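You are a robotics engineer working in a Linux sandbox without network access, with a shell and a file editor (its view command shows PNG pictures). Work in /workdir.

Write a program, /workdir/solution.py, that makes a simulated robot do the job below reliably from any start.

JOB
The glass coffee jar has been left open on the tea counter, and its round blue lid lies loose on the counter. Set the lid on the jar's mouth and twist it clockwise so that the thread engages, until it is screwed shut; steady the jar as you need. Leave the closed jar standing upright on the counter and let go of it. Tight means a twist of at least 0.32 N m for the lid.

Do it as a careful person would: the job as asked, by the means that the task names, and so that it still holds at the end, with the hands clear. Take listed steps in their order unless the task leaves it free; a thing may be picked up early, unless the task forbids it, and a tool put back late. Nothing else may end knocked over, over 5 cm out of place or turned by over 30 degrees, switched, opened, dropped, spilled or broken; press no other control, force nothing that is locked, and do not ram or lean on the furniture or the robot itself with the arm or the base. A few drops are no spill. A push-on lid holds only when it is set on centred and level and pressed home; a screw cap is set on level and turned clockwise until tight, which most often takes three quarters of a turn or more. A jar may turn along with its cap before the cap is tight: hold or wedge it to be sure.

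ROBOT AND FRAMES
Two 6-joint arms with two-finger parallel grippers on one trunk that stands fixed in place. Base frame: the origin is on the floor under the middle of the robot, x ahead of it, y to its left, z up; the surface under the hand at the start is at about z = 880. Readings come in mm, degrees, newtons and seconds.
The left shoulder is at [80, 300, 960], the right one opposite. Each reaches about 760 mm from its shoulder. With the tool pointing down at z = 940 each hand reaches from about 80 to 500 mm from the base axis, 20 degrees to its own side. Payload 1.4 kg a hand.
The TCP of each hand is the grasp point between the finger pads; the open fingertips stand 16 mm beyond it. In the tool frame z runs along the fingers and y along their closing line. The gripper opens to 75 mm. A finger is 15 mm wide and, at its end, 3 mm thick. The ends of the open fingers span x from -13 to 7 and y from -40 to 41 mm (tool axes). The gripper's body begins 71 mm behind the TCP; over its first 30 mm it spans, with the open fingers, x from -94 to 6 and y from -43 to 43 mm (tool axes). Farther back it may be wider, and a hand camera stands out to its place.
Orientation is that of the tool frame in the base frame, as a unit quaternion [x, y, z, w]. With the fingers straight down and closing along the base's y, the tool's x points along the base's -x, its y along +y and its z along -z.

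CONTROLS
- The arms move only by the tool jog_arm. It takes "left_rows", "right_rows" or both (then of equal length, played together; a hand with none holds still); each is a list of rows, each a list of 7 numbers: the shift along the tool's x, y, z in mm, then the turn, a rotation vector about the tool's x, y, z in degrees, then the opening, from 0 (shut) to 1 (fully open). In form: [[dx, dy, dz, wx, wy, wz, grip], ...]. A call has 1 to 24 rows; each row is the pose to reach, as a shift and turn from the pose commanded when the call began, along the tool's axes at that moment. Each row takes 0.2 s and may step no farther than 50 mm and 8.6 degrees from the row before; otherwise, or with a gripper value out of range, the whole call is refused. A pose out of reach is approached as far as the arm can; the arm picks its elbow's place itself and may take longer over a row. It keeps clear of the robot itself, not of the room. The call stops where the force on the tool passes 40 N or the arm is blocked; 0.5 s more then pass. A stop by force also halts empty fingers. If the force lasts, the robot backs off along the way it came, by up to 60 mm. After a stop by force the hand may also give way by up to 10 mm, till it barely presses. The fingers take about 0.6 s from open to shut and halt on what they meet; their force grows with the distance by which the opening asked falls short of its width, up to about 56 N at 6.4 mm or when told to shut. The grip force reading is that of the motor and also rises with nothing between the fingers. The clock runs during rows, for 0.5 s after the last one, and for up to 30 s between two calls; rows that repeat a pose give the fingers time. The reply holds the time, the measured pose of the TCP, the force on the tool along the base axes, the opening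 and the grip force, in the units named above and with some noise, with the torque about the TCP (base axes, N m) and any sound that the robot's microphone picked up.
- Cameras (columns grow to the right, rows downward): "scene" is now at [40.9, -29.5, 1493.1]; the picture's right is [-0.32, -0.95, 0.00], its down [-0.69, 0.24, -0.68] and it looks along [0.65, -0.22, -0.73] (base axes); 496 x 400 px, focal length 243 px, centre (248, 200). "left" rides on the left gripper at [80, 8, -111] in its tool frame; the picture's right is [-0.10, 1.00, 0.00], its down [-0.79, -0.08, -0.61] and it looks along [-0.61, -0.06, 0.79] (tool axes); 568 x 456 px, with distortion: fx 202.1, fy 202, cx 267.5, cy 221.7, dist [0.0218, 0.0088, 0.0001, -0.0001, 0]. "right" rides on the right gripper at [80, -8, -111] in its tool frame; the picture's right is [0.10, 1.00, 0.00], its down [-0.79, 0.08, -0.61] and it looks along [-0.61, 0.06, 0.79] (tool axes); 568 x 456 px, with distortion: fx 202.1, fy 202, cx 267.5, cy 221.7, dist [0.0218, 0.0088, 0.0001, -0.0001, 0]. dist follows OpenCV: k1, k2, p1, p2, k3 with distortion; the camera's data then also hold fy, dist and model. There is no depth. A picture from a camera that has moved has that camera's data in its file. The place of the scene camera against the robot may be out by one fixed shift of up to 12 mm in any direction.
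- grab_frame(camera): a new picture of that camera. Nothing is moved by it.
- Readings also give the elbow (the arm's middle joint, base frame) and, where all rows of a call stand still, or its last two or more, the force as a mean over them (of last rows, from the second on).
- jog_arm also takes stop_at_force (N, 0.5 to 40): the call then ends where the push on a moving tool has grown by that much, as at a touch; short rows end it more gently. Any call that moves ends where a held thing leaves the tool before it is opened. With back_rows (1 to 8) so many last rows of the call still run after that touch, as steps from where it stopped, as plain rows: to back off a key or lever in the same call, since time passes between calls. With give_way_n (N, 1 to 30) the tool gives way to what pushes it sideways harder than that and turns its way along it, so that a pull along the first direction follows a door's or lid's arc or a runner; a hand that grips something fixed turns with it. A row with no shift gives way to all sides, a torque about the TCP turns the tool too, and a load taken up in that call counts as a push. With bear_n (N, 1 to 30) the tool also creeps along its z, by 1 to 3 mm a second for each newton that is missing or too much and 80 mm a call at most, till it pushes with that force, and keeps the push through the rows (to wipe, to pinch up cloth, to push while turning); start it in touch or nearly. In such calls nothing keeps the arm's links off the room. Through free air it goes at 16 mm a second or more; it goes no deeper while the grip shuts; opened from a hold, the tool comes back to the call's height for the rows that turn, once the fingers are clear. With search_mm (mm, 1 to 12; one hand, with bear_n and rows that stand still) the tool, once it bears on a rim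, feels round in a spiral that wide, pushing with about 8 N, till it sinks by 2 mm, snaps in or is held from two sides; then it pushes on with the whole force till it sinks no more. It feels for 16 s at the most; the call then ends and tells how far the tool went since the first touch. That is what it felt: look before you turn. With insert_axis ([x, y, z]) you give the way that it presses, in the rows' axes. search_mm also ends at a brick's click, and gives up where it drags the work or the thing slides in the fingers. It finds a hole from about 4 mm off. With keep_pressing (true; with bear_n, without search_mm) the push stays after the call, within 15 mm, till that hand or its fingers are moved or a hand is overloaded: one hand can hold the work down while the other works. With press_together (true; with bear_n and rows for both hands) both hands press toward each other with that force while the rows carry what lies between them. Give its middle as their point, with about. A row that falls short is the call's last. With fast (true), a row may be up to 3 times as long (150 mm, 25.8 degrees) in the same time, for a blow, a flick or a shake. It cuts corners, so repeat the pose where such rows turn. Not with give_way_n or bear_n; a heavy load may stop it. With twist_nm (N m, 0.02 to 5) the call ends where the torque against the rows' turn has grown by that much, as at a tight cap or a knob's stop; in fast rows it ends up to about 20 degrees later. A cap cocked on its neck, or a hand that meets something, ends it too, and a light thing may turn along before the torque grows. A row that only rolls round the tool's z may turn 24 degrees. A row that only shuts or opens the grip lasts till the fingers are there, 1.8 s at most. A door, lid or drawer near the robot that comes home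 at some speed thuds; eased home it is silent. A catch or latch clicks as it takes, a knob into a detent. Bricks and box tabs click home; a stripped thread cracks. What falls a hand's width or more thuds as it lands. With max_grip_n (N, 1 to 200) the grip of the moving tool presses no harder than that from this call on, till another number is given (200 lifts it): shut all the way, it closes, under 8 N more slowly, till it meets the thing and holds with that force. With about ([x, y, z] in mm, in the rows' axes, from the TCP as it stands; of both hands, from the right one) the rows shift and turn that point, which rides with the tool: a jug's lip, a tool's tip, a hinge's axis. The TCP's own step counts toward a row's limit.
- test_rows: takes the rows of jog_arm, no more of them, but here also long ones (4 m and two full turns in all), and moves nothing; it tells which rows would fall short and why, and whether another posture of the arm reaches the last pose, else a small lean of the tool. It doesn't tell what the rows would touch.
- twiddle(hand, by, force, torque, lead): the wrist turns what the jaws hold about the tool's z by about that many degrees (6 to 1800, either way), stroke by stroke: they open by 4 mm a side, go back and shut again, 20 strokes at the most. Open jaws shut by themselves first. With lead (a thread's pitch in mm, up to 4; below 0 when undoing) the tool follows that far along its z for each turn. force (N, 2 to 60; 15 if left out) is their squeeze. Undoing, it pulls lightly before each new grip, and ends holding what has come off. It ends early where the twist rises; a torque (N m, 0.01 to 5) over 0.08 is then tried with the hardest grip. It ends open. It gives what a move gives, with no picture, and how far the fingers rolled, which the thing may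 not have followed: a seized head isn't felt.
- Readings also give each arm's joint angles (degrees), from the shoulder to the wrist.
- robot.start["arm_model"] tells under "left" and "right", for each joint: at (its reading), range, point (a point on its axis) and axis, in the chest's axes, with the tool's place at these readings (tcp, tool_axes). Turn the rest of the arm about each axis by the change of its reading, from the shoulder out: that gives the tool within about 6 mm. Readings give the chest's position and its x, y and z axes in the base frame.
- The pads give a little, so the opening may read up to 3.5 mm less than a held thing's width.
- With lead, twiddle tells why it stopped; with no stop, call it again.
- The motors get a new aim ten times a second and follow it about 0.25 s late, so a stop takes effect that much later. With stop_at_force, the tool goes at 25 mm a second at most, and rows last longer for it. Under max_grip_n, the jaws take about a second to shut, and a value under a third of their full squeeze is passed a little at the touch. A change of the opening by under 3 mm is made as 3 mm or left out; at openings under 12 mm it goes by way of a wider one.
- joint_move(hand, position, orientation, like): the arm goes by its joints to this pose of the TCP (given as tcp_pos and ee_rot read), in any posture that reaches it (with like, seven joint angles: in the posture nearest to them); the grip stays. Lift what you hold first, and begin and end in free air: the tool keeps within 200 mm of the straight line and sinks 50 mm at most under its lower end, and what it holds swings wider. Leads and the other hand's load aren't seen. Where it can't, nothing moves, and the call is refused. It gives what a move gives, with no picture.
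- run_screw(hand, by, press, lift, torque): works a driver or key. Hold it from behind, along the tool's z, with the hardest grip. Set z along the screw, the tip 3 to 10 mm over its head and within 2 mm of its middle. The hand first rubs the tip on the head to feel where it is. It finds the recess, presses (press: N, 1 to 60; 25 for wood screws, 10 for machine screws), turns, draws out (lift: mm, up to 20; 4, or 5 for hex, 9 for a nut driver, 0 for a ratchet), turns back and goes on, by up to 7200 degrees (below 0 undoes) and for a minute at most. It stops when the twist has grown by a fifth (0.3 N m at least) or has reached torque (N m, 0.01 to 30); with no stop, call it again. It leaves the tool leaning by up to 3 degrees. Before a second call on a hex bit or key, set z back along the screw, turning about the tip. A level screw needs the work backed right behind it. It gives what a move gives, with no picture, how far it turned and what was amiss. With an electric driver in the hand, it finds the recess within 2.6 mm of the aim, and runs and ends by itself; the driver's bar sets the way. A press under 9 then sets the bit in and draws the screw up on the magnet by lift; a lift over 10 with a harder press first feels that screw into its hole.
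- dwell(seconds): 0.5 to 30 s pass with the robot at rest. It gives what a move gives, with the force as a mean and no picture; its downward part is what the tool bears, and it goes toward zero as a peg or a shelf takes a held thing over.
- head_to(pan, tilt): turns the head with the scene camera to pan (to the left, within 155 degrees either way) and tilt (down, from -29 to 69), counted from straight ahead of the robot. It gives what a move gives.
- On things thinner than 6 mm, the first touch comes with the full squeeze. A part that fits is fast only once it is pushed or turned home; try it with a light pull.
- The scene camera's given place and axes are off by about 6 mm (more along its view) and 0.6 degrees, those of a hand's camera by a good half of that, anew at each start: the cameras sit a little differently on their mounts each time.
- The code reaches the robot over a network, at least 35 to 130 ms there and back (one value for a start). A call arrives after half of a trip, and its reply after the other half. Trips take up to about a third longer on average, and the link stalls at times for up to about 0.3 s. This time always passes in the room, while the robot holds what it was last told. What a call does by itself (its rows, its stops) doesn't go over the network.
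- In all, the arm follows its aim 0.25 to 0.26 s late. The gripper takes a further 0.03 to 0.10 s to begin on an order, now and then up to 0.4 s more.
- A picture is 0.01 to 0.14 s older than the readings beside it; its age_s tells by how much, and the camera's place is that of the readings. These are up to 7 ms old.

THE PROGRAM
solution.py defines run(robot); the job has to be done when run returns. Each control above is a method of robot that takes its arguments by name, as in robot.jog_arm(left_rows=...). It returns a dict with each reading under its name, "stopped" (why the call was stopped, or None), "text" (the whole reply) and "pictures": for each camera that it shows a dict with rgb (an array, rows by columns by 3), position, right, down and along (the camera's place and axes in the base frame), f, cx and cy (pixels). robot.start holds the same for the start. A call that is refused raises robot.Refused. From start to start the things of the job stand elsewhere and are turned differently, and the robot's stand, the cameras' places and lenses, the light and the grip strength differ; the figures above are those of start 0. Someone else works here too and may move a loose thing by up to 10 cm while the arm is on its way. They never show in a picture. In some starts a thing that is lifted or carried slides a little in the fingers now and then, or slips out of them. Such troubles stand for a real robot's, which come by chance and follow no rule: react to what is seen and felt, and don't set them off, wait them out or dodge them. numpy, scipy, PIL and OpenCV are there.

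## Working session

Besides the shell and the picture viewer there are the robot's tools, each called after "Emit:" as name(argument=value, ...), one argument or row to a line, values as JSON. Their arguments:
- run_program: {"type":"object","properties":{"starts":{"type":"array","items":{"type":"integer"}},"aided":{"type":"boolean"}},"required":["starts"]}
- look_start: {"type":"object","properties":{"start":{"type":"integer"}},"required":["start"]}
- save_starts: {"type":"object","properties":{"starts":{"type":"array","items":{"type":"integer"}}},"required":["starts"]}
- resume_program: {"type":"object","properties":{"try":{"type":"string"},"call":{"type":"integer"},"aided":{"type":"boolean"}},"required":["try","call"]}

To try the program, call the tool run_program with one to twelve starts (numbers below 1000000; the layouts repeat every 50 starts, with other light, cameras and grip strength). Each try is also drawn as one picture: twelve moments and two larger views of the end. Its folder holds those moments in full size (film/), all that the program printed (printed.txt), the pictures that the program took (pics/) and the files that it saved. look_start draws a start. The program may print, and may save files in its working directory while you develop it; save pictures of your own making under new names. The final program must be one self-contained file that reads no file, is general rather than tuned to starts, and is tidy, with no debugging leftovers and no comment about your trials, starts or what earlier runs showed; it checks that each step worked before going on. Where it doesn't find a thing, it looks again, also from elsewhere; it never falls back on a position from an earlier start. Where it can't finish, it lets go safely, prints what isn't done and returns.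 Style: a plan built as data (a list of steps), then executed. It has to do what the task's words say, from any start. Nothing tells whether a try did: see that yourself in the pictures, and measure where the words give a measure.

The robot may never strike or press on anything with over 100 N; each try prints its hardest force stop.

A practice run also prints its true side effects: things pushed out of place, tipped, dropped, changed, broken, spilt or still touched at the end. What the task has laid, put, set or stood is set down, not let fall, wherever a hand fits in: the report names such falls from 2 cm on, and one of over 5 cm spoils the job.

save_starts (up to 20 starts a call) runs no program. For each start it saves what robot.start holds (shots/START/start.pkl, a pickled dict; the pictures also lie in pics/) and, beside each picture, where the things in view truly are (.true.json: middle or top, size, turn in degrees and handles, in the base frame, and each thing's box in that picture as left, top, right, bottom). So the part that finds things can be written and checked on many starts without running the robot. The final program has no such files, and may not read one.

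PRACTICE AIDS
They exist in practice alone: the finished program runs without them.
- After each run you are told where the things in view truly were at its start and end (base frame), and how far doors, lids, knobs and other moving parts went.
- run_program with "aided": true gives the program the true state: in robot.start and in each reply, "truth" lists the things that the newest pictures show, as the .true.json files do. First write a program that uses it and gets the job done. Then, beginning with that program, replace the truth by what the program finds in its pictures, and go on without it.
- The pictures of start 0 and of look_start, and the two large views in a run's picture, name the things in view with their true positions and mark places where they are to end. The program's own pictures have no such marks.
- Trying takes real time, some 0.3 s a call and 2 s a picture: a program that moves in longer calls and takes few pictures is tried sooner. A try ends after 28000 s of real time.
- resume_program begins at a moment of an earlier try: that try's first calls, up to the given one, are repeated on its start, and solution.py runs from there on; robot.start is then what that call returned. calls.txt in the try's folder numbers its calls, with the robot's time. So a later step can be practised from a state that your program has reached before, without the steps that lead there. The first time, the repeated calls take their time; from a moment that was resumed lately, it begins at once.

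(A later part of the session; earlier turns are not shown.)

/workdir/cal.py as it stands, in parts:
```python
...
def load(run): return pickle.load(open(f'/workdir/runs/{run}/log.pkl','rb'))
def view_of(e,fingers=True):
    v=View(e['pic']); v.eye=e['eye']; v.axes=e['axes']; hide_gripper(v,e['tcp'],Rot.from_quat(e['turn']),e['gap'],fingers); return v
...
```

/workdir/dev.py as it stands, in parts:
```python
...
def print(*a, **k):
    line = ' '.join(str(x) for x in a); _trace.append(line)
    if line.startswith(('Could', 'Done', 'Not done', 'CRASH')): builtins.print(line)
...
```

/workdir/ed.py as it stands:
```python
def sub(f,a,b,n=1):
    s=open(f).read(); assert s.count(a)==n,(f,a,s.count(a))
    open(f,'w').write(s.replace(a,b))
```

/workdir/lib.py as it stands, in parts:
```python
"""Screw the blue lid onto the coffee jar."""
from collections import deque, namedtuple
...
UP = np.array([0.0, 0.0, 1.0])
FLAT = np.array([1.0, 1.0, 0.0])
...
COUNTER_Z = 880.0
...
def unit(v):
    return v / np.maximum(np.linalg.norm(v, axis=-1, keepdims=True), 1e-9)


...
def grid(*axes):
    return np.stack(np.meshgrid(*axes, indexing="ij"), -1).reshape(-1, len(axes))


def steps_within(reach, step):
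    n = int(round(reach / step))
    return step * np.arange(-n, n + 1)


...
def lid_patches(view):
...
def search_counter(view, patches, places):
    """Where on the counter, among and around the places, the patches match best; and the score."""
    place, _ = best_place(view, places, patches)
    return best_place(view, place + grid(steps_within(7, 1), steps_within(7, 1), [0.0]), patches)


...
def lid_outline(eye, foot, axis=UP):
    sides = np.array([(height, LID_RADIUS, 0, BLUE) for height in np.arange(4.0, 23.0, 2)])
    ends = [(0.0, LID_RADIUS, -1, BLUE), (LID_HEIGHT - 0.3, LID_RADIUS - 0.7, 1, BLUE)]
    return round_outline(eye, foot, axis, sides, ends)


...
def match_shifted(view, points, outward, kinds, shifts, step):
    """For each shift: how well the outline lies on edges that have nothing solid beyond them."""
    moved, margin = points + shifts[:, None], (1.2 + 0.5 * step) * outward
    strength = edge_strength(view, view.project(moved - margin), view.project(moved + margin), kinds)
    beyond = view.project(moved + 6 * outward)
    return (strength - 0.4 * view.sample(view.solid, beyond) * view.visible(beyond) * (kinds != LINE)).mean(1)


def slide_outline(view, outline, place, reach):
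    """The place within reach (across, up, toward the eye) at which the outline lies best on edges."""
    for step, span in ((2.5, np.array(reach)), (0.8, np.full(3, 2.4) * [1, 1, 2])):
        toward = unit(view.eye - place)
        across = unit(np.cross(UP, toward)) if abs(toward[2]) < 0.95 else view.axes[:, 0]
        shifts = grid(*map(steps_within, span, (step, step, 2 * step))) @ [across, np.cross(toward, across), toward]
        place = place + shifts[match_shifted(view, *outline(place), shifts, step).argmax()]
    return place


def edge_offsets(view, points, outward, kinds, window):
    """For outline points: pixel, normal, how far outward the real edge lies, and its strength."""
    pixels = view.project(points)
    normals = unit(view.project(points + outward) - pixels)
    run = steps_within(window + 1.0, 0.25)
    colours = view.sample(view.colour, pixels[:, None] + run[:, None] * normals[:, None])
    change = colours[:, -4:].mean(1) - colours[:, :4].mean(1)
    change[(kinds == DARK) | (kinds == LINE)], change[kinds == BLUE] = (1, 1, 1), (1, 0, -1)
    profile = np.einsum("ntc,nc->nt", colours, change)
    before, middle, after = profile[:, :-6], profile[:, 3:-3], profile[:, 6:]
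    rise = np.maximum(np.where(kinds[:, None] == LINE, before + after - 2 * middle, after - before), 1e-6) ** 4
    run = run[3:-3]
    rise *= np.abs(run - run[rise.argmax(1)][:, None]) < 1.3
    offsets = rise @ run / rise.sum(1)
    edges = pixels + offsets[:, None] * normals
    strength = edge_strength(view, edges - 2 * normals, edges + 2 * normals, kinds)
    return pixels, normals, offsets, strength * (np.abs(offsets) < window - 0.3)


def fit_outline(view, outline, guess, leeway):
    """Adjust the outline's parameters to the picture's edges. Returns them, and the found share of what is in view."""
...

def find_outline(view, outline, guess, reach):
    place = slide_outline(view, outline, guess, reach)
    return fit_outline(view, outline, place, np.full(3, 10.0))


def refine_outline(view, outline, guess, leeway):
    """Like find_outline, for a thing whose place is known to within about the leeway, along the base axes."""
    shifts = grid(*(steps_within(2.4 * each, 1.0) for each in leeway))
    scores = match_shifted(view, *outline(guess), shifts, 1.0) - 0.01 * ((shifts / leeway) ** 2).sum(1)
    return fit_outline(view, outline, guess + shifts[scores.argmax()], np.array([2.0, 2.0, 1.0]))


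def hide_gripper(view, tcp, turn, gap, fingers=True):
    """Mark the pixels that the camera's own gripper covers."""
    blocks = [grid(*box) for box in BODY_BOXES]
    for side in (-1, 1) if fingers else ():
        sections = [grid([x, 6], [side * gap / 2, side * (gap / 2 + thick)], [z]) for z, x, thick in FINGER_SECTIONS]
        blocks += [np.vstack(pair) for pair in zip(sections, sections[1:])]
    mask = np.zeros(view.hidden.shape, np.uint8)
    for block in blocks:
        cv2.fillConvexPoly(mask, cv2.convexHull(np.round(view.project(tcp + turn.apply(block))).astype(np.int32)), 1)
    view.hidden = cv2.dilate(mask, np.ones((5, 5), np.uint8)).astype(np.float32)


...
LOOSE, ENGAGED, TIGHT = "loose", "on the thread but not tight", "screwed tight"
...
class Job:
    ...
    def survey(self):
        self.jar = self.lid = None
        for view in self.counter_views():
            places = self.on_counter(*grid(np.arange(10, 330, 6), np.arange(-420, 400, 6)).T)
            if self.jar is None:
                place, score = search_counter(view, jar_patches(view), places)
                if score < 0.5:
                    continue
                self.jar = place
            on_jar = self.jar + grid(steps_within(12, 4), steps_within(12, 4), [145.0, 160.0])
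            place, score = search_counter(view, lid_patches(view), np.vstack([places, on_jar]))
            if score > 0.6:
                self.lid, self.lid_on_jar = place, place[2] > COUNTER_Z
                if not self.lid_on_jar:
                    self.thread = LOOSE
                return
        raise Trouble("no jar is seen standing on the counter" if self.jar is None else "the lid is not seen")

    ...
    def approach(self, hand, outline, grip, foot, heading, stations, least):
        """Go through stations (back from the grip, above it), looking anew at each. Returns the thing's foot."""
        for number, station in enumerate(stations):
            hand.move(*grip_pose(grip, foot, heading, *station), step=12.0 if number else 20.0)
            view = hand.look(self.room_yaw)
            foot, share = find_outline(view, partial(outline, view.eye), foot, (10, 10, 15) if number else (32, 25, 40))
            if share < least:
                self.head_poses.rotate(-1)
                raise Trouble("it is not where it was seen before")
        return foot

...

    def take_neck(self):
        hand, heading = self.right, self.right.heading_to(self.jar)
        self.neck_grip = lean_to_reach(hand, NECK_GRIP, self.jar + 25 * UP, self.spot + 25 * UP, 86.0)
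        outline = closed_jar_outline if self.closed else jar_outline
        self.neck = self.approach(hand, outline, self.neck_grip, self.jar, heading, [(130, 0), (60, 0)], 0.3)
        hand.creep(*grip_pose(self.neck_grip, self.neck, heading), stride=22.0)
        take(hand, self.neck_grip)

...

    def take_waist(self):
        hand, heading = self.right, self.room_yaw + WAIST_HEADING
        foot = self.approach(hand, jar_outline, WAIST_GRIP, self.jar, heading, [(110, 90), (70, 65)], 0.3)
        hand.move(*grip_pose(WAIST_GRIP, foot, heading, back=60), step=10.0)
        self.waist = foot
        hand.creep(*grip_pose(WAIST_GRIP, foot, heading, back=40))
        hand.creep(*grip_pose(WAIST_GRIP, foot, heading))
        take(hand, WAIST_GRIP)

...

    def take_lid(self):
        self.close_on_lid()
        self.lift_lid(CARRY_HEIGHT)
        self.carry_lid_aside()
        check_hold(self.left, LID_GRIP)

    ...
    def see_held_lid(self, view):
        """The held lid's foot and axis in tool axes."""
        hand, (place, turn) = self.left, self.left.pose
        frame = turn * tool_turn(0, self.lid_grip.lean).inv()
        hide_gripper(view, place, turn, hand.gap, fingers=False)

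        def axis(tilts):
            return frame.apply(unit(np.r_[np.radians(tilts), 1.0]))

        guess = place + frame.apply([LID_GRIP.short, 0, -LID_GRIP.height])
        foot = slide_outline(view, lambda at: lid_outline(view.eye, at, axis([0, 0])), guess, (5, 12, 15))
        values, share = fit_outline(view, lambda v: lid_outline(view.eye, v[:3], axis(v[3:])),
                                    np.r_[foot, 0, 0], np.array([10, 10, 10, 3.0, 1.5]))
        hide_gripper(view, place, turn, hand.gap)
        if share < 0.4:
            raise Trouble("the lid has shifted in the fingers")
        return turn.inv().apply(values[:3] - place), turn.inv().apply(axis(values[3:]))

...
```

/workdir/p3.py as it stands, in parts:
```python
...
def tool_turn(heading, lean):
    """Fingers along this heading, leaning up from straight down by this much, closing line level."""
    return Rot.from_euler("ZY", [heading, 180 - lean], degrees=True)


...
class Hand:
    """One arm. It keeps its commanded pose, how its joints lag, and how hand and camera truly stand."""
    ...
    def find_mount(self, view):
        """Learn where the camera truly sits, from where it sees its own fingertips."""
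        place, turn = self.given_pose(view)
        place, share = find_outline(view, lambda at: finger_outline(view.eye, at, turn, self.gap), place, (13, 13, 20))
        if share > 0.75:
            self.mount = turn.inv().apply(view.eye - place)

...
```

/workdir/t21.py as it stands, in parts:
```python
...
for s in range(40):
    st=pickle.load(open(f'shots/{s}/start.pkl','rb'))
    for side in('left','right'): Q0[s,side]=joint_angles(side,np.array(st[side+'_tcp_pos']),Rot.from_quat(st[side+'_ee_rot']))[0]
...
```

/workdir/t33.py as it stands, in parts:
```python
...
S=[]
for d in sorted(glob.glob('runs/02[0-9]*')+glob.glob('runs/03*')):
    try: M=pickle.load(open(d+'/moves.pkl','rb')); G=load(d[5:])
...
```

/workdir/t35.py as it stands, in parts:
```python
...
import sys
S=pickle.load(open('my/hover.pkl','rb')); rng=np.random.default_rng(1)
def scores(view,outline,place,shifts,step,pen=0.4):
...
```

View /workdir/my/b.png

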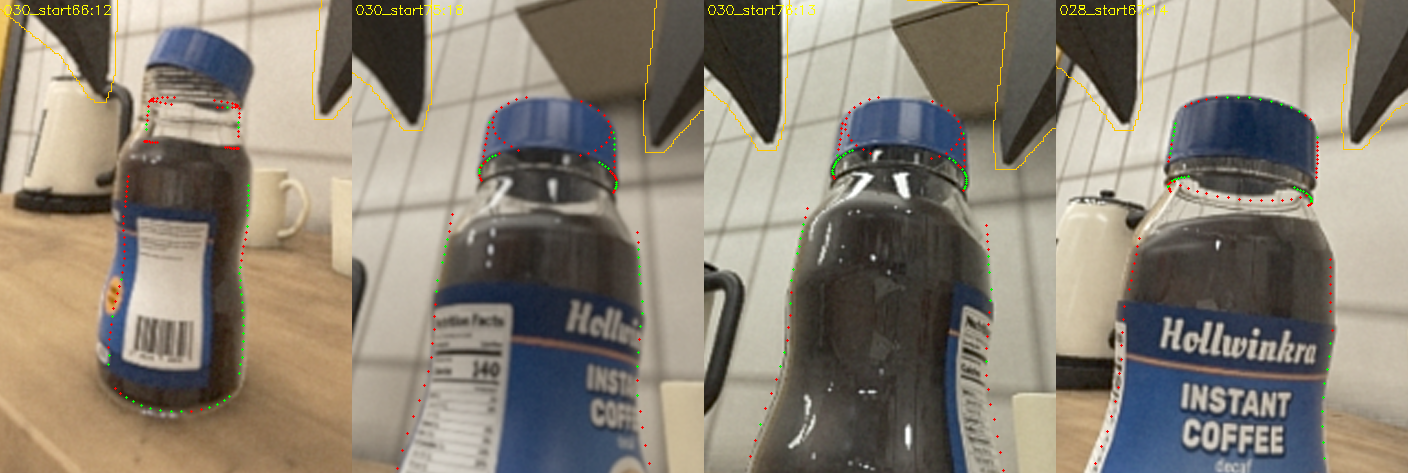

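```bash
cd /workdir && cp lib.py lib_v4.py && for i in 1 2 3 4; do cp p$i.py p${i}_v4.py; done && python3 - <<'E'
from ed import sub
s=open('p2.py').read()
a=s.index('def slide_outline'); b=s.index('def edge_offsets')
s=s[:a]+'''def slide_outline(view, outline, guess, leeway):
    """Where the outline lies best on edges, for a thing within about the leeway (along the base axes) of the guess."""
    place, leeway = guess, np.broadcast_to(leeway, 3)
    for step, reach in ((max(leeway.prod() ** (1 / 3) / 3.3, 1.0), 2.5 * leeway), (0.8, (4.0, 4.0, 2.4))):
        shifts = grid(*(steps_within(each, step) for each in reach))
        strayed = (((place + shifts - guess) / leeway) ** 2).sum(1)
        place = place + shifts[(match_shifted(view, *outline(place), shifts, step) - 0.01 * strayed).argmax()]
    return place


'''+s[b:]
a=s.index('def find_outline'); b=s.index('def hide_gripper')
s=s[:a]+'''def find_outline(view, outline, guess, leeway):
    return fit_outline(view, outline, slide_outline(view, outline, guess, leeway), np.broadcast_to(leeway, 3) / 2)


'''+s[b:]
open('p2.py','w').write(s)
sub('p3.py','self.gap), place, (13, 13, 20))','self.gap), place, 7.0)')
sub('p4.py','''            foot, share = find_outline(view, partial(outline, view.eye), foot, (10, 10, 15) if number else (32, 25, 40))
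''','''            leeway = (6.0, 6.0, upward) if number else (15.0, 15.0, upward)
            foot, share = find_outline(view, partial(outline, view.eye), foot * FLAT + height * UP, leeway)
''')
sub('p4.py','''        for number, station in enumerate(stations):
''','''        height, upward = foot[2], 2.5 if foot[2] == COUNTER_Z else 8.0
        for number, station in enumerate(stations):
''')
sub('p4.py','guess, (5, 12, 15))','guess, 4.0)')
sub('p4.py','refine_outline','find_outline')
sub('p4.py','''            place, score = search_counter(view, lid_patches(view), np.vstack([places, on_jar]))
            if score > 0.6:
                self.lid, self.lid_on_jar = place, place[2] > COUNTER_Z
                if not self.lid_on_jar:
                    self.thread = LOOSE
                return
''','''            for options in (on_jar, places):
                place, score = search_counter(view, lid_patches(view), options)
                if score > 0.6:
                    self.lid, self.lid_on_jar = place, options is on_jar
                    self.thread = self.thread if self.lid_on_jar else LOOSE
                    return
''')
E
./mk.sh x3.py; cat > t36.py <<'E'
from cal import *
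import lib_v4 as O, glob, time
np.set_printoptions(precision=2); rng=np.random.default_rng(0)
def rep(k,r):
    r=np.array(r); print(str(k).ljust(38),len(r),'med',np.median(r[:,:3],0),'sd',r[:,:3].std(0),'max',np.abs(r[:,:3]).max(0),'q %.2f %.2f'%(r[:,3].min(),np.median(r[:,3])))
class R: pass
D=[]
for s in range(40):
    r=R(); r.start=pickle.load(open(f'shots/{s}/start.pkl','rb'))
    for side in('left','right'):
        h=Hand(r,side,dict(r.start)); D.append(np.r_[h.mount-O.Hand(r,side,dict(r.start)).mount,h.mount is not h.given_mount])
rep('mount new-old',D)
A={}
for d in sorted(glob.glob('runs/02[6-8]*')+glob.glob('runs/03*')):
    G=load(d[5:]); prev=None
    for i,e in enumerate(G):
        k=k+1 if prev==e['step'] else 0; prev=e['step']
        if e['step'] not in('take_neck','take_waist','take_lid') or not e['fits'] or e['fits'][-1]['share']<.25: continue
        lid=e['step']=='take_lid'; T=np.array(e['truth']['lid' if lid else 'coffee jar']['centre'])*FLAT+880*UP; on=e['truth']['lid']['centre'][2]>1000
        if lid and on: continue
        closed=on and e['step']=='take_neck' and e['truth']['lid']['tilt']<3
        v=view_of(e); o=partial(lid_outline if lid else closed_jar_outline if closed else jar_outline,v.eye)
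        a=unit(Rot.from_quat(e['turn']).apply(UP)*FLAT); B=np.array([a,np.cross(UP,a),UP]); key=(e['step'],min(k,1),closed)
        g=T+(rng.normal([2,1,0],[3,2,0]) if k else rng.normal([6,-2,0],[7,6,0]))
        f,q=find_outline(v,o,g,(6.,6,2.5) if k else (15.,15,2.5))
        A.setdefault((*key,'new'),[]).append(np.r_[B@(f-T),q]); A.setdefault((*key,'old'),[]).append(np.r_[B@(e['fits'][-1]['values']-T),e['fits'][-1]['share']])
for k in sorted(A): rep(k,A[k])
S=pickle.load(open('my/hover.pkl','rb')); H={}
for s in S:
    e=s['e']; v=view_of(e); g=s['ref']+rng.normal(0,[4,2.5,1.0]); t=Rot.from_quat(e['turn'])
    if s['new']: g[2]=880
    a=unit(t.apply(UP)*FLAT); B=np.array([a,np.cross(UP,a),UP])
    f,q=find_outline(v,partial(jar_outline,v.eye),g,(5.,5.,1.5)); H.setdefault('first' if s['first'] else 'flat' if s['lean']>57 else 'near',[]).append(np.r_[B@(f-s['ref']),q])
    if s['first']: lean=2*round(s['lean']/2) if s['lean']>55 else 52
    v=view_of(e,False); frame=t*tool_turn(0,lean).inv(); axis=lambda x: frame.apply(unit(np.r_[np.radians(x),1.]))
    ft=slide_outline(v,lambda at: lid_outline(v.eye,at,axis([0,0])),e['tcp']+frame.apply([4,0,-18.5]),4.0)
    f,q=fit_outline(v,lambda x: lid_outline(v.eye,x[:3],axis(x[3:])),np.r_[ft,0,0],np.array([10,10,10,3.,1.5])); H.setdefault('held new-old',[]).append(np.r_[B@(f[:3]-s['lid'][:3]),q])
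for k in H: rep(k,H[k])
E
time python3 t36.py; grep -h -A2 "STEP inspect" runs/02[678]*/trace.txt | grep search | grep -v " 880" | awk '{print $NF}' | sort | head -3
```

```text
mount new-old                          80 med [-0.    0.    0.01] sd [0.02 0.   0.05] max [0.04 0.01 0.14] q 1.00 1.00
('take_lid', 0, False, 'new')          46 med [ 5.39 -0.23 -1.53] sd [0.93 1.58 1.3 ] max [6.71 4.09 3.73] q 1.00 1.00
('take_lid', 0, False, 'old')          46 med [ 5.7  -0.23 -1.62] sd [1.05 1.58 1.38] max [7.21 4.1  4.05] q 0.78 1.00
('take_lid', 1, False, 'new')          95 med [ 5.09 -0.28 -0.76] sd [1.39 1.89 1.24] max [10.21  5.33  4.24] q 0.82 1.00
('take_lid', 1, False, 'old')          95 med [ 4.94 -0.26 -0.8 ] sd [1.3  1.9  1.26] max [9.87 5.3  4.36] q 0.89 1.00
('take_neck', 0, False, 'new')         40 med [3.4  1.07 0.47] sd [1.79 1.48 1.33] max [6.25 4.01 5.45] q 0.57 0.65
('take_neck', 0, False, 'old')         40 med [3.41 1.07 0.46] sd [4.22 1.5  2.34] max [27.27  4.01 11.6 ] q 0.33 0.65
('take_neck', 0, True, 'new')          16 med [5.62 0.1  1.04] sd [2.66 2.02 1.17] max [14.15  5.26  2.82] q 0.56 0.68
('take_neck', 0, True, 'old')          16 med [5.1  0.17 0.93] sd [2.97 2.05 1.24] max [15.62  5.3   2.89] q 0.54 0.67
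('take_neck', 1, False, 'new')         58 med [2.93 0.65 0.62] sd [2.01 1.6  1.31] max [7.46 6.08 4.77] q 0.47 0.57
('take_neck', 1, False, 'old')         58 med [2.83 0.65 0.62] sd [2.58 1.58 1.36] max [13.03  6.08  4.78] q 0.33 0.57
('take_neck', 1, True, 'new')          18 med [ 6.46 -0.5   1.08] sd [2.33 2.45 1.17] max [10.19  5.06  2.59] q 0.40 0.54
('take_neck', 1, True, 'old')          18 med [ 7.97 -0.54  1.06] sd [2.52 2.52 1.28] max [10.95  5.72  3.31] q 0.37 0.58
('take_waist', 0, False, 'new')        45 med [1.49 1.15 1.38] sd [2.87 1.67 1.5 ] max [8.5  4.03 6.01] q 0.41 0.54
('take_waist', 0, False, 'old')        45 med [1.32 1.18 1.39] sd [3.44 1.79 2.42] max [13.98  6.36  9.61] q 0.38 0.54
('take_waist', 1, False, 'new')        45 med [ 1.31 -0.66  1.22] sd [2.4  1.86 1.51] max [5.77 5.85 5.03] q 0.36 0.57
('take_waist', 1, False, 'old')        45 med [ 0.8  -0.65  1.42] sd [2.57 1.85 2.56] max [ 5.8   5.86 10.04] q 0.36 0.57
first                                  76 med [ 1.29  0.36 -0.05] sd [1.2  0.57 0.76] max [4.33 2.03 2.07] q 0.34 0.48
held new-old                           319 med [ 0. -0. -0.] sd [0.17 0.05 0.17] max [1.64 0.48 1.03] q 0.50 0.96
near                                   210 med [0.11 0.24 0.38] sd [1.19 0.54 0.71] max [4.26 1.92 4.34] q 0.20 0.41
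flat                                   33 med [ 0.07  0.52 -0.01] sd [1.57 0.68 0.88] max [3.72 1.4  2.44] q 0.27 0.34
0.82
0.83
0.83
real	2m58.080s
user	2m38.291s
sys	0m20.460s
```

```bash
cd /workdir && cat mk.sh && wc -l p1.py p2.py p3.py p4.py && cat p1.py p2.py
```

```text
#!/bin/bash
cd /workdir; cat p1.py p2.py p3.py p4.py > lib.py
if [ -n "$1" ]; then cat lib.py dev.py $1 > solution.py; else cp lib.py solution.py; fi
python3 -c "import solution"
  212 p1.py
  151 p2.py
  209 p3.py
  468 p4.py
 1040 total
"""Screw the blue lid onto the coffee jar."""
from collections import deque, namedtuple
from functools import partial

import cv2
import numpy as np
from scipy.spatial.transform import Rotation as Rot

UP = np.array([0.0, 0.0, 1.0])
FLAT = np.array([1.0, 1.0, 0.0])

# Sizes of the things, in mm.
COUNTER_Z = 880.0
COUNTER_THICKNESS = 38.0
LID_RADIUS, LID_HEIGHT = 32.5, 26.0
JAR_HEIGHT = 163.0
LID_SEAT = 140.5  # height of the tight lid's foot over the jar's
JAR_PROFILE = np.array([(0, 36), (3, 39), (7, 40), (32, 40), (43, 38.8), (52, 37), (62, 36), (72, 37), (82, 38.8),
                        (92, 40), (112, 40), (120, 37.5), (132, 30), (163, 30)], float)  # height, radius
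COLLAR, RIM = (134.4, 30.7), (161.6, 28.8)  # height and radius of two rings on the neck that show dark
LABEL_SPAN = (13.0, 92.0)
GLASS_WALL = 1.6

# The robot: mm and degrees.
MAX_ROWS = 24
ARM_BASES = {"left": np.array([60.0, 300.0, 960.0]), "right": np.array([60.0, -300.0, 960.0])}
SHOULDER_OFFSET, UPPER_ARM, FOREARM, WRIST_LINK = 20.0, 264.0, 252.2, 74.0
WRIST_IN_TOOL = np.array([-44.0, 0.0, -166.3])
JOINT_LAG = np.array([0.18, 0.55, 0.45, 0.36, 0.2, 0.25])
JOINT_SAG = np.array([0.9, 2.0, 2.0, 1.4, 1.0, 1.0])  # at the most
WIDE_MISS = 22.0
JOINT_STIFFNESS = np.array([80.0, 80.0, 80.0, 10.0, 10.0, 10.0])
# A finger's outline near its tip, in tool axes, with y counted from its pad.
FINGER_EDGE = np.array([(5.6, 7.3, -8), (5.6, 3.1, 16), (5.6, 0.3, 16), (-6, 0.3, 16), (-24.6, 0.3, -7)])
# A finger's cross-sections from tip to root: (z, lowest x, thickness).
FINGER_SECTIONS = [(16, -6, 3), (-7, -25, 7.5), (-27, -48, 19), (-45, -94, 35), (-60, -94, 35)]
# Boxes round the gripper's body: lowest and highest x, y, z.
BODY_BOXES = [((-94, 8), (-50, 50), (-85, -51)), ((-75, -13), (-31, 31), (-150, -80))]


def unit(v):
    return v / np.maximum(np.linalg.norm(v, axis=-1, keepdims=True), 1e-9)


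def heading_vector(degrees):
    return np.array([np.cos(np.radians(degrees)), np.sin(np.radians(degrees)), 0.0])


def heading_of(v):
    return np.degrees(np.arctan2(v[1], v[0]))


def grid(*axes):
    return np.stack(np.meshgrid(*axes, indexing="ij"), -1).reshape(-1, len(axes))


def steps_within(reach, step):
    n = int(round(reach / step))
    return step * np.arange(-n, n + 1)


def ramp(value, low, high):
    return np.clip((value - low) / (high - low), 0, 1).astype(np.float32)


# ---------------------------------------------------------------- pictures

class View:
    """A picture with its camera, and how light and how blue each pixel is."""

    def __init__(self, picture):
        self.rgb = np.ascontiguousarray(picture["rgb"])
        self.eye = np.array(picture["position"], float)
        self.axes = Rot.from_matrix(np.column_stack([picture[k] for k in ("right", "down", "along")])).as_matrix()
        self.focal = np.array([picture["f"], picture.get("fy", picture["f"])])
        self.centre = np.array([picture["cx"], picture["cy"]]) - 0.5
        self.dist = np.array(picture.get("dist", np.zeros(5)), float)
        self.hidden = np.zeros(self.rgb.shape[:2], np.float32)
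        colour = cv2.GaussianBlur(self.rgb.astype(np.float32), (0, 0), 0.6)
        pixels = colour[::3, ::3].reshape(-1, 3)
        level = pixels.sum(1)
        pale = pixels[(level > np.percentile(level, 60)) & (np.ptp(pixels, axis=1) < 0.12 * level)]
        white = np.median(pale, axis=0) if len(pale) > 200 else np.full(3, np.percentile(level, 80) / 3)
        colour /= np.maximum(white, 1).astype(np.float32)
        self.light = colour.mean(2)
        self.blue = (colour[..., 2] - colour[..., 0]) / (colour[..., 2] + colour[..., 0] + 0.1)
        self.solid = np.maximum(1 - ramp(self.light, 0.25, 0.45), ramp(self.blue, 0.05, 0.25))
        self.colour = colour

    def _distort(self, xy):
        k1, k2, p1, p2, k3 = self.dist
        x, y = xy[..., 0], xy[..., 1]
        r2 = x * x + y * y
        gain = 1 + r2 * (k1 + r2 * (k2 + r2 * k3))
        return np.stack([x * gain + 2 * p1 * x * y + p2 * (r2 + 2 * x * x),
                         y * gain + p1 * (r2 + 2 * y * y) + 2 * p2 * x * y], -1)

    def project(self, points):
        local = (points - self.eye) @ self.axes
        xy = np.clip(local[..., :2] / np.maximum(local[..., 2:], 1.0), -4, 4)
        return self._distort(xy) * self.focal + self.centre

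    def rays(self, pixels):
        seen = (pixels - self.centre) / self.focal
        xy = seen.copy()
        for _ in range(12):
            xy += 0.8 * (seen - self._distort(xy))
        return unit(np.concatenate([xy, np.ones_like(xy[..., :1])], -1)) @ self.axes.T

    @staticmethod
    def sample(image, pixels, outside=0.0):
        flat = pixels.reshape(-1, 2).astype(np.float32)
        padded = np.concatenate([flat, np.zeros((-len(flat) % 1024, 2), np.float32)]).reshape(-1, 1024, 2)
        values = cv2.remap(image, padded, None, cv2.INTER_LINEAR, borderValue=outside)
        return values.reshape(-1, *image.shape[2:])[:len(flat)].reshape(pixels.shape[:-1] + image.shape[2:])

    def visible(self, pixels):
        return self.sample(self.hidden, pixels, outside=1.0) < 0.01


def room_axes(view, yaws):
    """The room's axes as this view has them, from its straight lines; also their uncertainty in degrees."""
    grey = np.clip(view.light * 170, 0, 255).astype(np.uint8)
    found = cv2.createLineSegmentDetector(cv2.LSD_REFINE_STD, 0.9, 0.6, 1.0).detect(grey)[0]
    lines = np.zeros((0, 2, 2)) if found is None else found.reshape(-1, 2, 2).astype(float)
    length = np.linalg.norm(lines[:, 0] - lines[:, 1], axis=1)
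    keep = length > 14
    if keep.sum() < 10:
        return np.eye(3), np.inf
    keep &= view.visible(lines.mean(1))
    rays, length = view.rays(lines[keep]), length[keep]
    normal, middle = unit(np.cross(rays[:, 0], rays[:, 1])), unit(rays.sum(1))

    def spread(axes):
        return np.sqrt(np.maximum(1 - (middle @ axes) ** 2, 0.02))

    tilts = steps_within(10.5, 1.5)
    options = Rot.from_euler("zxy", grid(yaws, tilts, tilts), degrees=True).as_matrix()
    misfit = np.abs(normal @ options / spread(options)).min(-1)
    axes = options[(np.exp(-0.5 * (misfit / 0.022) ** 2) @ length).argmax()]
    each = np.arange(len(length))
    for width in (0.03, 0.02, 0.015, 0.01, 0.01, 0.01):
        errors = normal @ axes / spread(axes)
        which = np.abs(errors).argmin(1)
        error, sigma = errors[each, which], np.hypot(width, 0.3 / length)
        weight = np.minimum(length, 90) / 30 / (sigma * (1 + (error / sigma) ** 2)) ** 2
        slope = np.cross(axes.T[which], normal) / spread(axes)[each, which][:, None]
        information = slope.T @ (slope * weight[:, None]) + 100 * np.eye(3)
        axes = Rot.from_rotvec(-np.linalg.solve(information, slope.T @ (weight * error))).as_matrix() @ axes
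    return axes, np.degrees(np.sqrt(np.diag(np.linalg.inv(information)).max()))


# ---------------------------------------------------------------- the counter, seen from the head

def jar_radius(height):
    return np.interp(height, *JAR_PROFILE.T)


def front_edge(view, room_yaw):
    """Distance of the counter's front edge from the base, along the room's depth; None if it isn't seen."""
    inward, along = heading_vector(room_yaw), heading_vector(room_yaw + 90)
    depths, sideways = np.arange(300.0, 700.0), np.arange(-260.0, 260.0, 4)
    points = depths[:, None, None] * inward + sideways[:, None] * along + (COUNTER_Z - COUNTER_THICKNESS) * UP
    wood = np.median(-view.sample(view.blue, view.project(points)), axis=1)
    rise = np.convolve(wood, np.r_[np.ones(10), 0, -np.ones(10)] / 10, "same")[12:-12]
    return depths[12 + rise.argmax()] if rise.max() > 0.08 else None


def best_place(view, places, patches):
    """The place where a thing's patches (across, height, toward the eye; image; weight) match best, and its score."""
    toward = unit((view.eye - places) * FLAT)
    across = np.cross(UP, toward)
    score = 0.0
    for offsets, image, weight in patches:
        points = (places[:, None] + offsets[:, :1] * across[:, None] + offsets[:, 1:2] * UP
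                  + offsets[:, 2:] * toward[:, None])
        score = score + weight * view.sample(image, view.project(points)).mean(1)
    return places[score.argmax()], score.max()


def ring(radius, height, angles):
    """Points round an upright axis; angle 0 faces the eye."""
    radius, height, angles = np.broadcast_arrays(radius, height, np.radians(angles))
    return np.stack([radius * np.sin(angles), height, radius * np.cos(angles)], -1).reshape(-1, 3)


def lid_patches(view):
    blue = ramp(view.blue, 0.0, 0.4)
    inside = np.vstack([ring(np.array([[12.0], [28.0]]), LID_HEIGHT, np.arange(0, 360, 30)),
                        ring(LID_RADIUS - 1, np.array([[5.0], [16.0]]), np.arange(-60, 61, 20))])
    outside = np.vstack([ring(LID_RADIUS + 6, 0.0, np.arange(-90, 91, 20)),
                         ring(LID_RADIUS + 6, LID_HEIGHT + 3, np.arange(90, 271, 20))])
    return [(inside, blue, 1.0), (outside, blue, -0.5), (outside, 1 - ramp(view.light, 0.15, 0.3), -0.5)]


def jar_patches(view):
    dark = 1 - ramp(view.light, 0.2, 0.45)
    wood = ramp(-view.blue, 0.05, 0.2) * (1 - dark)
    label = np.maximum(ramp(view.blue, 0.05, 0.25), ramp(view.light, 0.45, 0.7) * (1 - wood))
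    angles = np.arange(-60, 61, 15)
    heights = np.arange(22.0, 75.0, 10)[:, None]
    coffee = np.vstack([ring(37.0, np.array([[93.0], [101.0], [109.0]]), angles), ring(37.0, 9.0, angles)])
    sides = np.arange(5.0, 115.0, 10)[:, None]
    outside = np.vstack([ring(jar_radius(sides) + 7, sides, np.array([-90, 90])), ring(44.0, 0.0, angles)])
    return [(coffee, dark, 0.6), (ring(jar_radius(heights), heights, angles), label, 0.4),
            (outside, np.maximum(dark, ramp(view.blue, 0.05, 0.25)), -0.6)]


def search_counter(view, patches, places):
    """Where on the counter, among and around the places, the patches match best; and the score."""
    place, _ = best_place(view, places, patches)
    return best_place(view, place + grid(steps_within(7, 1), steps_within(7, 1), [0.0]), patches)


# ---------------------------------------------------------------- outlines, seen from a hand

# Kinds of edge: darker inside, bluer inside, either of these, or a thin dark line.
DARK, BLUE, ANY, LINE = range(4)


def round_outline(eye, foot, axis, sides, ends, rings=()):
    """Outline points of a round thing, with outward steps and the kind of edge that each should show.

    sides: rows of (height, radius, slope of the radius, kind); ends: (height, radius, way along the axis, kind);
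    rings: (height, radius, angles to either side of the eye's direction).
    """
    eye_height = (eye - foot) @ axis
    toward = eye - foot - eye_height * axis
    distance = np.linalg.norm(toward)
    toward, across = toward / distance, np.cross(axis, toward) / distance

    def flank(side):
        height, radius, slope, kind = sides.T
        cosine = np.clip((radius + slope * (eye_height - height)) / distance, -0.9, 0.9)
        radial = np.outer(cosine, toward) + np.outer(side * np.sqrt(1 - cosine ** 2), across)
        return foot + radius[:, None] * radial + np.outer(height, axis), unit(radial - np.outer(slope, axis)), kind

    def arc(height, radius, way, kind, angles):
        radial = np.outer(np.cos(np.radians(angles)), toward) + np.outer(np.sin(np.radians(angles)), across)
        points = foot + radius * radial + height * axis
        normal = unit(np.cross(np.cross(axis, radial), points - eye))
        return points, normal * np.where(way * normal @ axis < 0, -1, 1)[:, None], np.full(len(angles), kind)

    near, far = np.linspace(-58, 58, 15), np.linspace(110, 250, 15)
    parts = [flank(-1), flank(1)]
    parts += [arc(height, radius, way, kind, near if (eye_height - height) * way < 0 else far)
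              for height, radius, way, kind in ends]
    parts += [arc(height, radius, 1, LINE, np.r_[-angles, angles]) for height, radius, angles in rings]
    return tuple(np.concatenate(column) for column in zip(*parts))


def lid_outline(eye, foot, axis=UP):
    sides = np.array([(height, LID_RADIUS, 0, BLUE) for height in np.arange(4.0, 23.0, 2)])
    ends = [(0.0, LID_RADIUS, -1, BLUE), (LID_HEIGHT - 0.3, LID_RADIUS - 0.7, 1, BLUE)]
    return round_outline(eye, foot, axis, sides, ends)


def jar_outline(eye, foot):
    heights = np.r_[np.arange(8.0, 92.0, 4), np.arange(94.0, 114.0, 3), np.arange(142.0, 161.0, 3)]
    labelled = (heights > LABEL_SPAN[0]) & (heights < LABEL_SPAN[1])
    inset = np.select([heights > COLLAR[0], labelled], [0.0, 0.4], 1.0)
    slopes = (jar_radius(heights + 2) - jar_radius(heights - 2)) / 4
    sides = np.column_stack([heights, jar_radius(heights) - GLASS_WALL * inset, slopes, np.where(labelled, ANY, DARK)])
    rings = [(*COLLAR, np.arange(42, 100, 4)), (*RIM, np.arange(25, 150, 10))]
    return round_outline(eye, foot, UP, sides, [(2.5, 36.5, -1, DARK)], rings)


def closed_jar_outline(eye, foot):
    jar = jar_outline(eye, foot)
    bare = jar[0][:, 2] < foot[2] + LID_SEAT
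    return tuple(np.concatenate([of_jar[bare], of_lid])
                 for of_jar, of_lid in zip(jar, lid_outline(eye, foot + LID_SEAT * UP)))


def finger_outline(eye, tcp, turn, gap):
    """The edges of both fingers near their tips."""
    points, outward = [], []
    for side in (-1, 1):
        corners = tcp + turn.apply((FINGER_EDGE + [0, gap / 2, 0]) * [1, side, 1])
        for a, b, count in zip(corners, corners[1:], (10, 2, 6, 10)):
            normal = unit(np.cross(b - a, a - eye))
            points.append(a + np.outer((np.arange(count) + 0.5) / count, b - a))
            outward.append(np.tile(normal * np.sign(normal @ (a + b - 2 * corners.mean(0))), (count, 1)))
    points = np.vstack(points)
    return points, np.vstack(outward), np.full(len(points), DARK)


def edge_strength(view, inner, outer, kinds):
    """From 0 to 1: how well each pair of pixels looks like the two sides of its edge."""
    inside, between, outside = (np.log(view.sample(view.light, pixels) + 0.04)
                                for pixels in (inner, (inner + outer) / 2, outer))
    darker, line = (outside - inside) / 0.7, (np.minimum(inside, outside) - between) / 0.35
    bluer = (view.sample(view.blue, inner) - view.sample(view.blue, outer)) / 0.3
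    strength = np.select([kinds == DARK, kinds == BLUE, kinds == LINE], [darker, bluer, line], np.maximum(darker, bluer))
    return np.clip(strength, 0, 1) * (view.visible(inner) & view.visible(outer))


def match_shifted(view, points, outward, kinds, shifts, step):
    """For each shift: how well the outline lies on edges that have nothing solid beyond them."""
    moved, margin = points + shifts[:, None], (1.2 + 0.5 * step) * outward
    strength = edge_strength(view, view.project(moved - margin), view.project(moved + margin), kinds)
    beyond = view.project(moved + 6 * outward)
    return (strength - 0.4 * view.sample(view.solid, beyond) * view.visible(beyond) * (kinds != LINE)).mean(1)


def slide_outline(view, outline, guess, leeway):
    """Where the outline lies best on edges, for a thing within about the leeway (along the base axes) of the guess."""
    place, leeway = guess, np.broadcast_to(leeway, 3)
    for step, reach in ((max(leeway.prod() ** (1 / 3) / 3.3, 1.0), 2.5 * leeway), (0.8, (4.0, 4.0, 2.4))):
        shifts = grid(*(steps_within(each, step) for each in reach))
        strayed = (((place + shifts - guess) / leeway) ** 2).sum(1)
        place = place + shifts[(match_shifted(view, *outline(place), shifts, step) - 0.01 * strayed).argmax()]
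    return place


def edge_offsets(view, points, outward, kinds, window):
    """For outline points: pixel, normal, how far outward the real edge lies, and its strength."""
    pixels = view.project(points)
    normals = unit(view.project(points + outward) - pixels)
    run = steps_within(window + 1.0, 0.25)
    colours = view.sample(view.colour, pixels[:, None] + run[:, None] * normals[:, None])
    change = colours[:, -4:].mean(1) - colours[:, :4].mean(1)
    change[(kinds == DARK) | (kinds == LINE)], change[kinds == BLUE] = (1, 1, 1), (1, 0, -1)
    profile = np.einsum("ntc,nc->nt", colours, change)
    before, middle, after = profile[:, :-6], profile[:, 3:-3], profile[:, 6:]
    rise = np.maximum(np.where(kinds[:, None] == LINE, before + after - 2 * middle, after - before), 1e-6) ** 4
    run = run[3:-3]
    rise *= np.abs(run - run[rise.argmax(1)][:, None]) < 1.3
    offsets = rise @ run / rise.sum(1)
    edges = pixels + offsets[:, None] * normals
    strength = edge_strength(view, edges - 2 * normals, edges + 2 * normals, kinds)
    return pixels, normals, offsets, strength * (np.abs(offsets) < window - 0.3)


def fit_outline(view, outline, guess, leeway):
    """Adjust the outline's parameters to the picture's edges. Returns them, and the found share of what is in view."""
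    values = np.array(guess, float)
    for window, width in ((3.0, 1.5), (3.0, 1.0), (2.5, 0.7), (2.0, 0.6), (2.0, 0.6)):
        pixels, normals, offsets, strength = edge_offsets(view, *outline(values), window)
        slopes = np.column_stack([((view.project(outline(values + 0.01 * change)[0]) - pixels) * normals).sum(1) / 0.01
                                  for change in np.eye(len(values))])
        slopes[np.abs(slopes).max(1) > 20] = 0
        weight = strength ** 2 / (1 + (offsets / width) ** 2)
        information = slopes.T @ (slopes * weight[:, None]) + np.diag(leeway ** -2.0)
        values += np.linalg.solve(information, slopes.T @ (weight * offsets) + (guess - values) / leeway ** 2)
    in_view = view.visible(pixels - 2 * normals) & view.visible(pixels + 2 * normals)
    return values, np.mean(in_view & (strength > 0.4) & (np.abs(offsets) < 1.2)) / max(in_view.mean(), 0.5)


def find_outline(view, outline, guess, leeway):
    return fit_outline(view, outline, slide_outline(view, outline, guess, leeway), np.broadcast_to(leeway, 3) / 2)


def hide_gripper(view, tcp, turn, gap, fingers=True):
    """Mark the pixels that the camera's own gripper covers."""
    blocks = [grid(*box) for box in BODY_BOXES]
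    for side in (-1, 1) if fingers else ():
        sections = [grid([x, 6], [side * gap / 2, side * (gap / 2 + thick)], [z]) for z, x, thick in FINGER_SECTIONS]
        blocks += [np.vstack(pair) for pair in zip(sections, sections[1:])]
    mask = np.zeros(view.hidden.shape, np.uint8)
    for block in blocks:
        cv2.fillConvexPoly(mask, cv2.convexHull(np.round(view.project(tcp + turn.apply(block))).astype(np.int32)), 1)
    view.hidden = cv2.dilate(mask, np.ones((5, 5), np.uint8)).astype(np.float32)
```

```bash
cd /workdir && cat p3.py
```

```text
# ---------------------------------------------------------------- the hands

class Trouble(Exception):
    """A step did not work."""


def tool_turn(heading, lean):
    """Fingers along this heading, leaning up from straight down by this much, closing line level."""
    return Rot.from_euler("ZY", [heading, 180 - lean], degrees=True)


def wrist_angles(swing, turn):
    """Pitch, yaw and roll of the tool against the plane of an arm that is swung by this much (radians)."""
    return (Rot.from_euler("z", -swing) * turn * Rot.from_euler("y", -np.pi / 2)).as_euler("YZX")


def joint_angles(side, place, turn):
    """The six joint angles for a tool pose, each from its neutral place, and the reach that is left over."""
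    wrist = place + turn.apply(WRIST_IN_TOOL) - ARM_BASES[side]
    swing = np.arctan2(wrist[1], wrist[0])
    pitch, yaw, roll = wrist_angles(swing, turn)
    out = np.hypot(*wrist[:2]) - SHOULDER_OFFSET - WRIST_LINK * np.cos(pitch)
    up = wrist[2] + WRIST_LINK * np.sin(pitch)
    span = np.hypot(out, up)
    elbow = np.arccos(np.clip((span ** 2 - UPPER_ARM ** 2 - FOREARM ** 2) / (2 * UPPER_ARM * FOREARM), -1, 0.95))
    shoulder = np.arctan2(out, up) - np.arctan2(FOREARM * np.sin(elbow), UPPER_ARM + FOREARM * np.cos(elbow))
    nod = pitch - shoulder - elbow + np.radians(76.2)
    return np.degrees([swing, shoulder, elbow, nod, yaw, roll]), UPPER_ARM + FOREARM - span


def tool_pose(side, angles):
    """The tool's place and turn at these joint angles."""
    swing, shoulder, elbow, nod, yaw, roll = np.radians(angles)
    pitch = shoulder + elbow + nod - np.radians(76.2)
    out = SHOULDER_OFFSET + UPPER_ARM * np.sin(shoulder) + FOREARM * np.sin(shoulder + elbow) + WRIST_LINK * np.cos(pitch)
    up = UPPER_ARM * np.cos(shoulder) + FOREARM * np.cos(shoulder + elbow) - WRIST_LINK * np.sin(pitch)
    turn = Rot.from_euler("z", swing) * Rot.from_euler("YZX", [pitch, yaw, roll]) * Rot.from_euler("y", np.pi / 2)
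    return ARM_BASES[side] + [out * np.cos(swing), out * np.sin(swing), up] - turn.apply(WRIST_IN_TOOL), turn


def straight(start, end, step):
    """Poses (place, turn) from after start up to end, step mm and half as many degrees apart at the most."""
    shift, rotation = end[0] - start[0], (end[1] * start[1].inv()).as_rotvec(degrees=True)
    count = 1 + int(max(np.linalg.norm(shift) / step, np.linalg.norm(rotation) / min(7.0, step / 2)))
    return [(start[0] + share * shift, Rot.from_rotvec(share * rotation, degrees=True) * start[1])
            for share in np.arange(1, count + 1) / count]


class Hand:
    """One arm. It keeps its commanded pose, how its joints lag, and how hand and camera truly stand."""

    def __init__(self, robot, side, readings):
        self.robot, self.side, self.readings = robot, side, readings
        self.partner = None  # the other hand, which is halted along with this one
        self.aim, self.opening = self.read_pose, 1.0
        self.lags = np.array([-JOINT_LAG, JOINT_LAG])  # behind the command, going backward and going forward
        self.start_angles = self.angles
        self.offsets = np.zeros(6)  # from the joint angles that are read to the true ones
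        self.shift = np.zeros(3)  # of the whole arm, so that the tool's place reads true at the start
        self.push = 0.0  # the downward force that the command allows for
        first, (place, turn) = View(robot.start["pictures"][side]), self.read_pose
        self.given_mount = self.mount = turn.inv().apply(first.eye - place)
        self.mount_turn = turn.inv() * Rot.from_matrix(first.axes)
        self.find_mount(first)

    def reading(self, name):
        return np.array(self.readings[f"{self.side}_{name}"], float)

    @property
    def read_pose(self):
        return self.reading("tcp_pos"), Rot.from_quat(self.reading("ee_rot"))

    @property
    def angles(self):
        return joint_angles(self.side, *self.read_pose)[0]

    @property
    def pose(self):
        place, turn = tool_pose(self.side, self.angles + self.offsets)
        return place + self.shift, turn

    @property
    def place(self):
        return self.pose[0]

    @property
    def turn(self):
        return self.pose[1]

    @property
    def ahead(self):
        return unit(self.turn.apply(UP) * FLAT)

    @property
    def gap(self):
        return float(self.reading("finger_gap"))

    @property
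    def holding(self):
        return self.opening == 0 and self.gap > 20

    def heading_to(self, place):
        return heading_of(place - self.shift - ARM_BASES[self.side])

    def spare_reach(self, place, turn):
        return min(joint_angles(self.side, at, turn)[1] for at in (place, place - self.shift))

    def given_pose(self, view):
        """The tool's pose as it was read with this picture."""
        turn = Rot.from_matrix(view.axes) * self.mount_turn.inv()
        return view.eye - turn.apply(self.given_mount), turn

    def find_mount(self, view):
        """Learn where the camera truly sits, from where it sees its own fingertips."""
        place, turn = self.given_pose(view)
        place, share = find_outline(view, lambda at: finger_outline(view.eye, at, turn, self.gap), place, 7.0)
        if share > 0.75:
            self.mount = turn.inv().apply(view.eye - place)

    def look(self, room_yaw):
        """A picture from this hand, with the camera's pose put right by the fingertips and the room's lines."""
        view = View(self.robot.grab_frame(camera=self.side)["pictures"][self.side])
        if self.mount is self.given_mount and self.opening == 1:
            self.find_mount(view)
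        read_place, read_turn = self.given_pose(view)
        self.readings.update({f"{self.side}_tcp_pos": read_place, f"{self.side}_ee_rot": read_turn.as_quat()})

        def stand():
            place, turn = self.pose
            view.axes, view.eye = (turn * self.mount_turn).as_matrix(), place + turn.apply(self.mount)
            hide_gripper(view, place, turn, self.gap)

        stand()
        seen_axes, doubt = room_axes(view, room_yaw + steps_within(10.5, 1.5))
        true_turn = Rot.from_euler("z", room_yaw, degrees=True) * Rot.from_matrix(seen_axes.T) * self.turn
        swing = np.radians(self.angles[0])
        offsets = np.degrees(wrist_angles(swing, true_turn) - wrist_angles(swing, read_turn))
        if doubt < 0.45 and np.linalg.norm(offsets) < 15:
            self.offsets[3:] = offsets
            self.shift = np.subtract(*(tool_pose(self.side, self.start_angles + by)[0] for by in (0, self.offsets)))
            stand()
        return view

    def play(self, commands):
        """Run through commanded poses, one a row."""
        for first in range(0, len(commands), MAX_ROWS):
            part, back = commands[first:first + MAX_ROWS], self.aim[1].inv()
            rows = [[*map(float, back.apply(place - self.aim[0])), *map(float, (back * turn).as_rotvec(degrees=True)),
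                     self.opening] for place, turn in part]
            self.readings.update(self.robot.jog_arm(**{f"{self.side}_rows": rows}))
            if self.readings["stopped"]:
                for hand in (self, self.partner):
                    hand.aim, hand.push = hand.read_pose, 0.0
                raise Trouble(self.readings["stopped"])
            self.aim = part[-1]

    def strain(self, angles, push):
        """How far each joint gives under a push downward."""
        height = tool_pose(self.side, angles)[0][2]
        levers = np.array([height - tool_pose(self.side, angles + np.degrees(1e-3) * joint)[0][2] for joint in np.eye(6)])
        return np.degrees(push * levers / JOINT_STIFFNESS)

    def follow(self, poses, push=None, free=False):
        """Run through true poses, each joint commanded beyond them by its lag and for a push downward.

        After a move through free air, what the joints have missed corrects their lags; a wide miss ends the step.
        """
        last, (backward, width) = self.angles, (self.lags[0], self.lags[1] - self.lags[0])
        lag = joint_angles(self.side, *self.aim)[0] - last - self.strain(last, self.push)
        forward = np.clip((lag - backward) / width, 0, 1)
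        commands = [self.aim]
        forces = np.linspace(self.push, self.push if push is None else push, len(poses) + 1)[1:]
        for (place, turn), force in zip(poses, forces):
            angles = joint_angles(self.side, place - self.shift, turn)[0] - self.offsets
            forward, last, self.push = np.clip(forward + (angles - last) / 0.1, 0, 1), angles, force
            lag = backward + forward * width + (self.strain(angles, force) if force else 0)
            commands += straight(commands[-1], tool_pose(self.side, angles + lag), 45.0)
        self.play(commands[1:])
        if not free:
            return
        if np.linalg.norm(poses[-1][0] - self.place) > WIDE_MISS:
            self.relax()
            raise Trouble(f"the {self.side} hand does not get to where it was sent")
        lags = self.lags + np.clip(last - self.angles, -1, 1) * [0.8 - 0.45 * forward, 0.35 + 0.45 * forward]
        half = np.clip((lags[1] - lags[0]) / 2, 0.5 * JOINT_LAG, 1.6 * JOINT_LAG)
        self.lags = np.clip(lags.mean(0), -JOINT_SAG, JOINT_SAG) + [-half, half]

    def move(self, place, turn=None, step=20.0, push=None, free=True):
        self.follow(straight(self.pose, (place, self.turn if turn is None else turn), step), push, free)

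    def creep(self, place, turn, stride=11.0):
        """Go to a pose in short moves, each of which makes up for what the one before has missed."""
        for pose in straight(self.pose, (place, turn), stride):
            self.move(*pose, step=5.0)

    def settle(self, place, turn, within, tries=3):
        """Move to a pose, again and again till it is reached within so many mm."""
        for _ in range(tries):
            if np.linalg.norm(place - self.place) > within:
                self.move(place, turn, step=6.0)

    def relax(self):
        self.follow([self.pose] * 3, push=0.0)

    def grip(self, opening):
        self.opening = opening
        self.play([self.aim] * 2)
```

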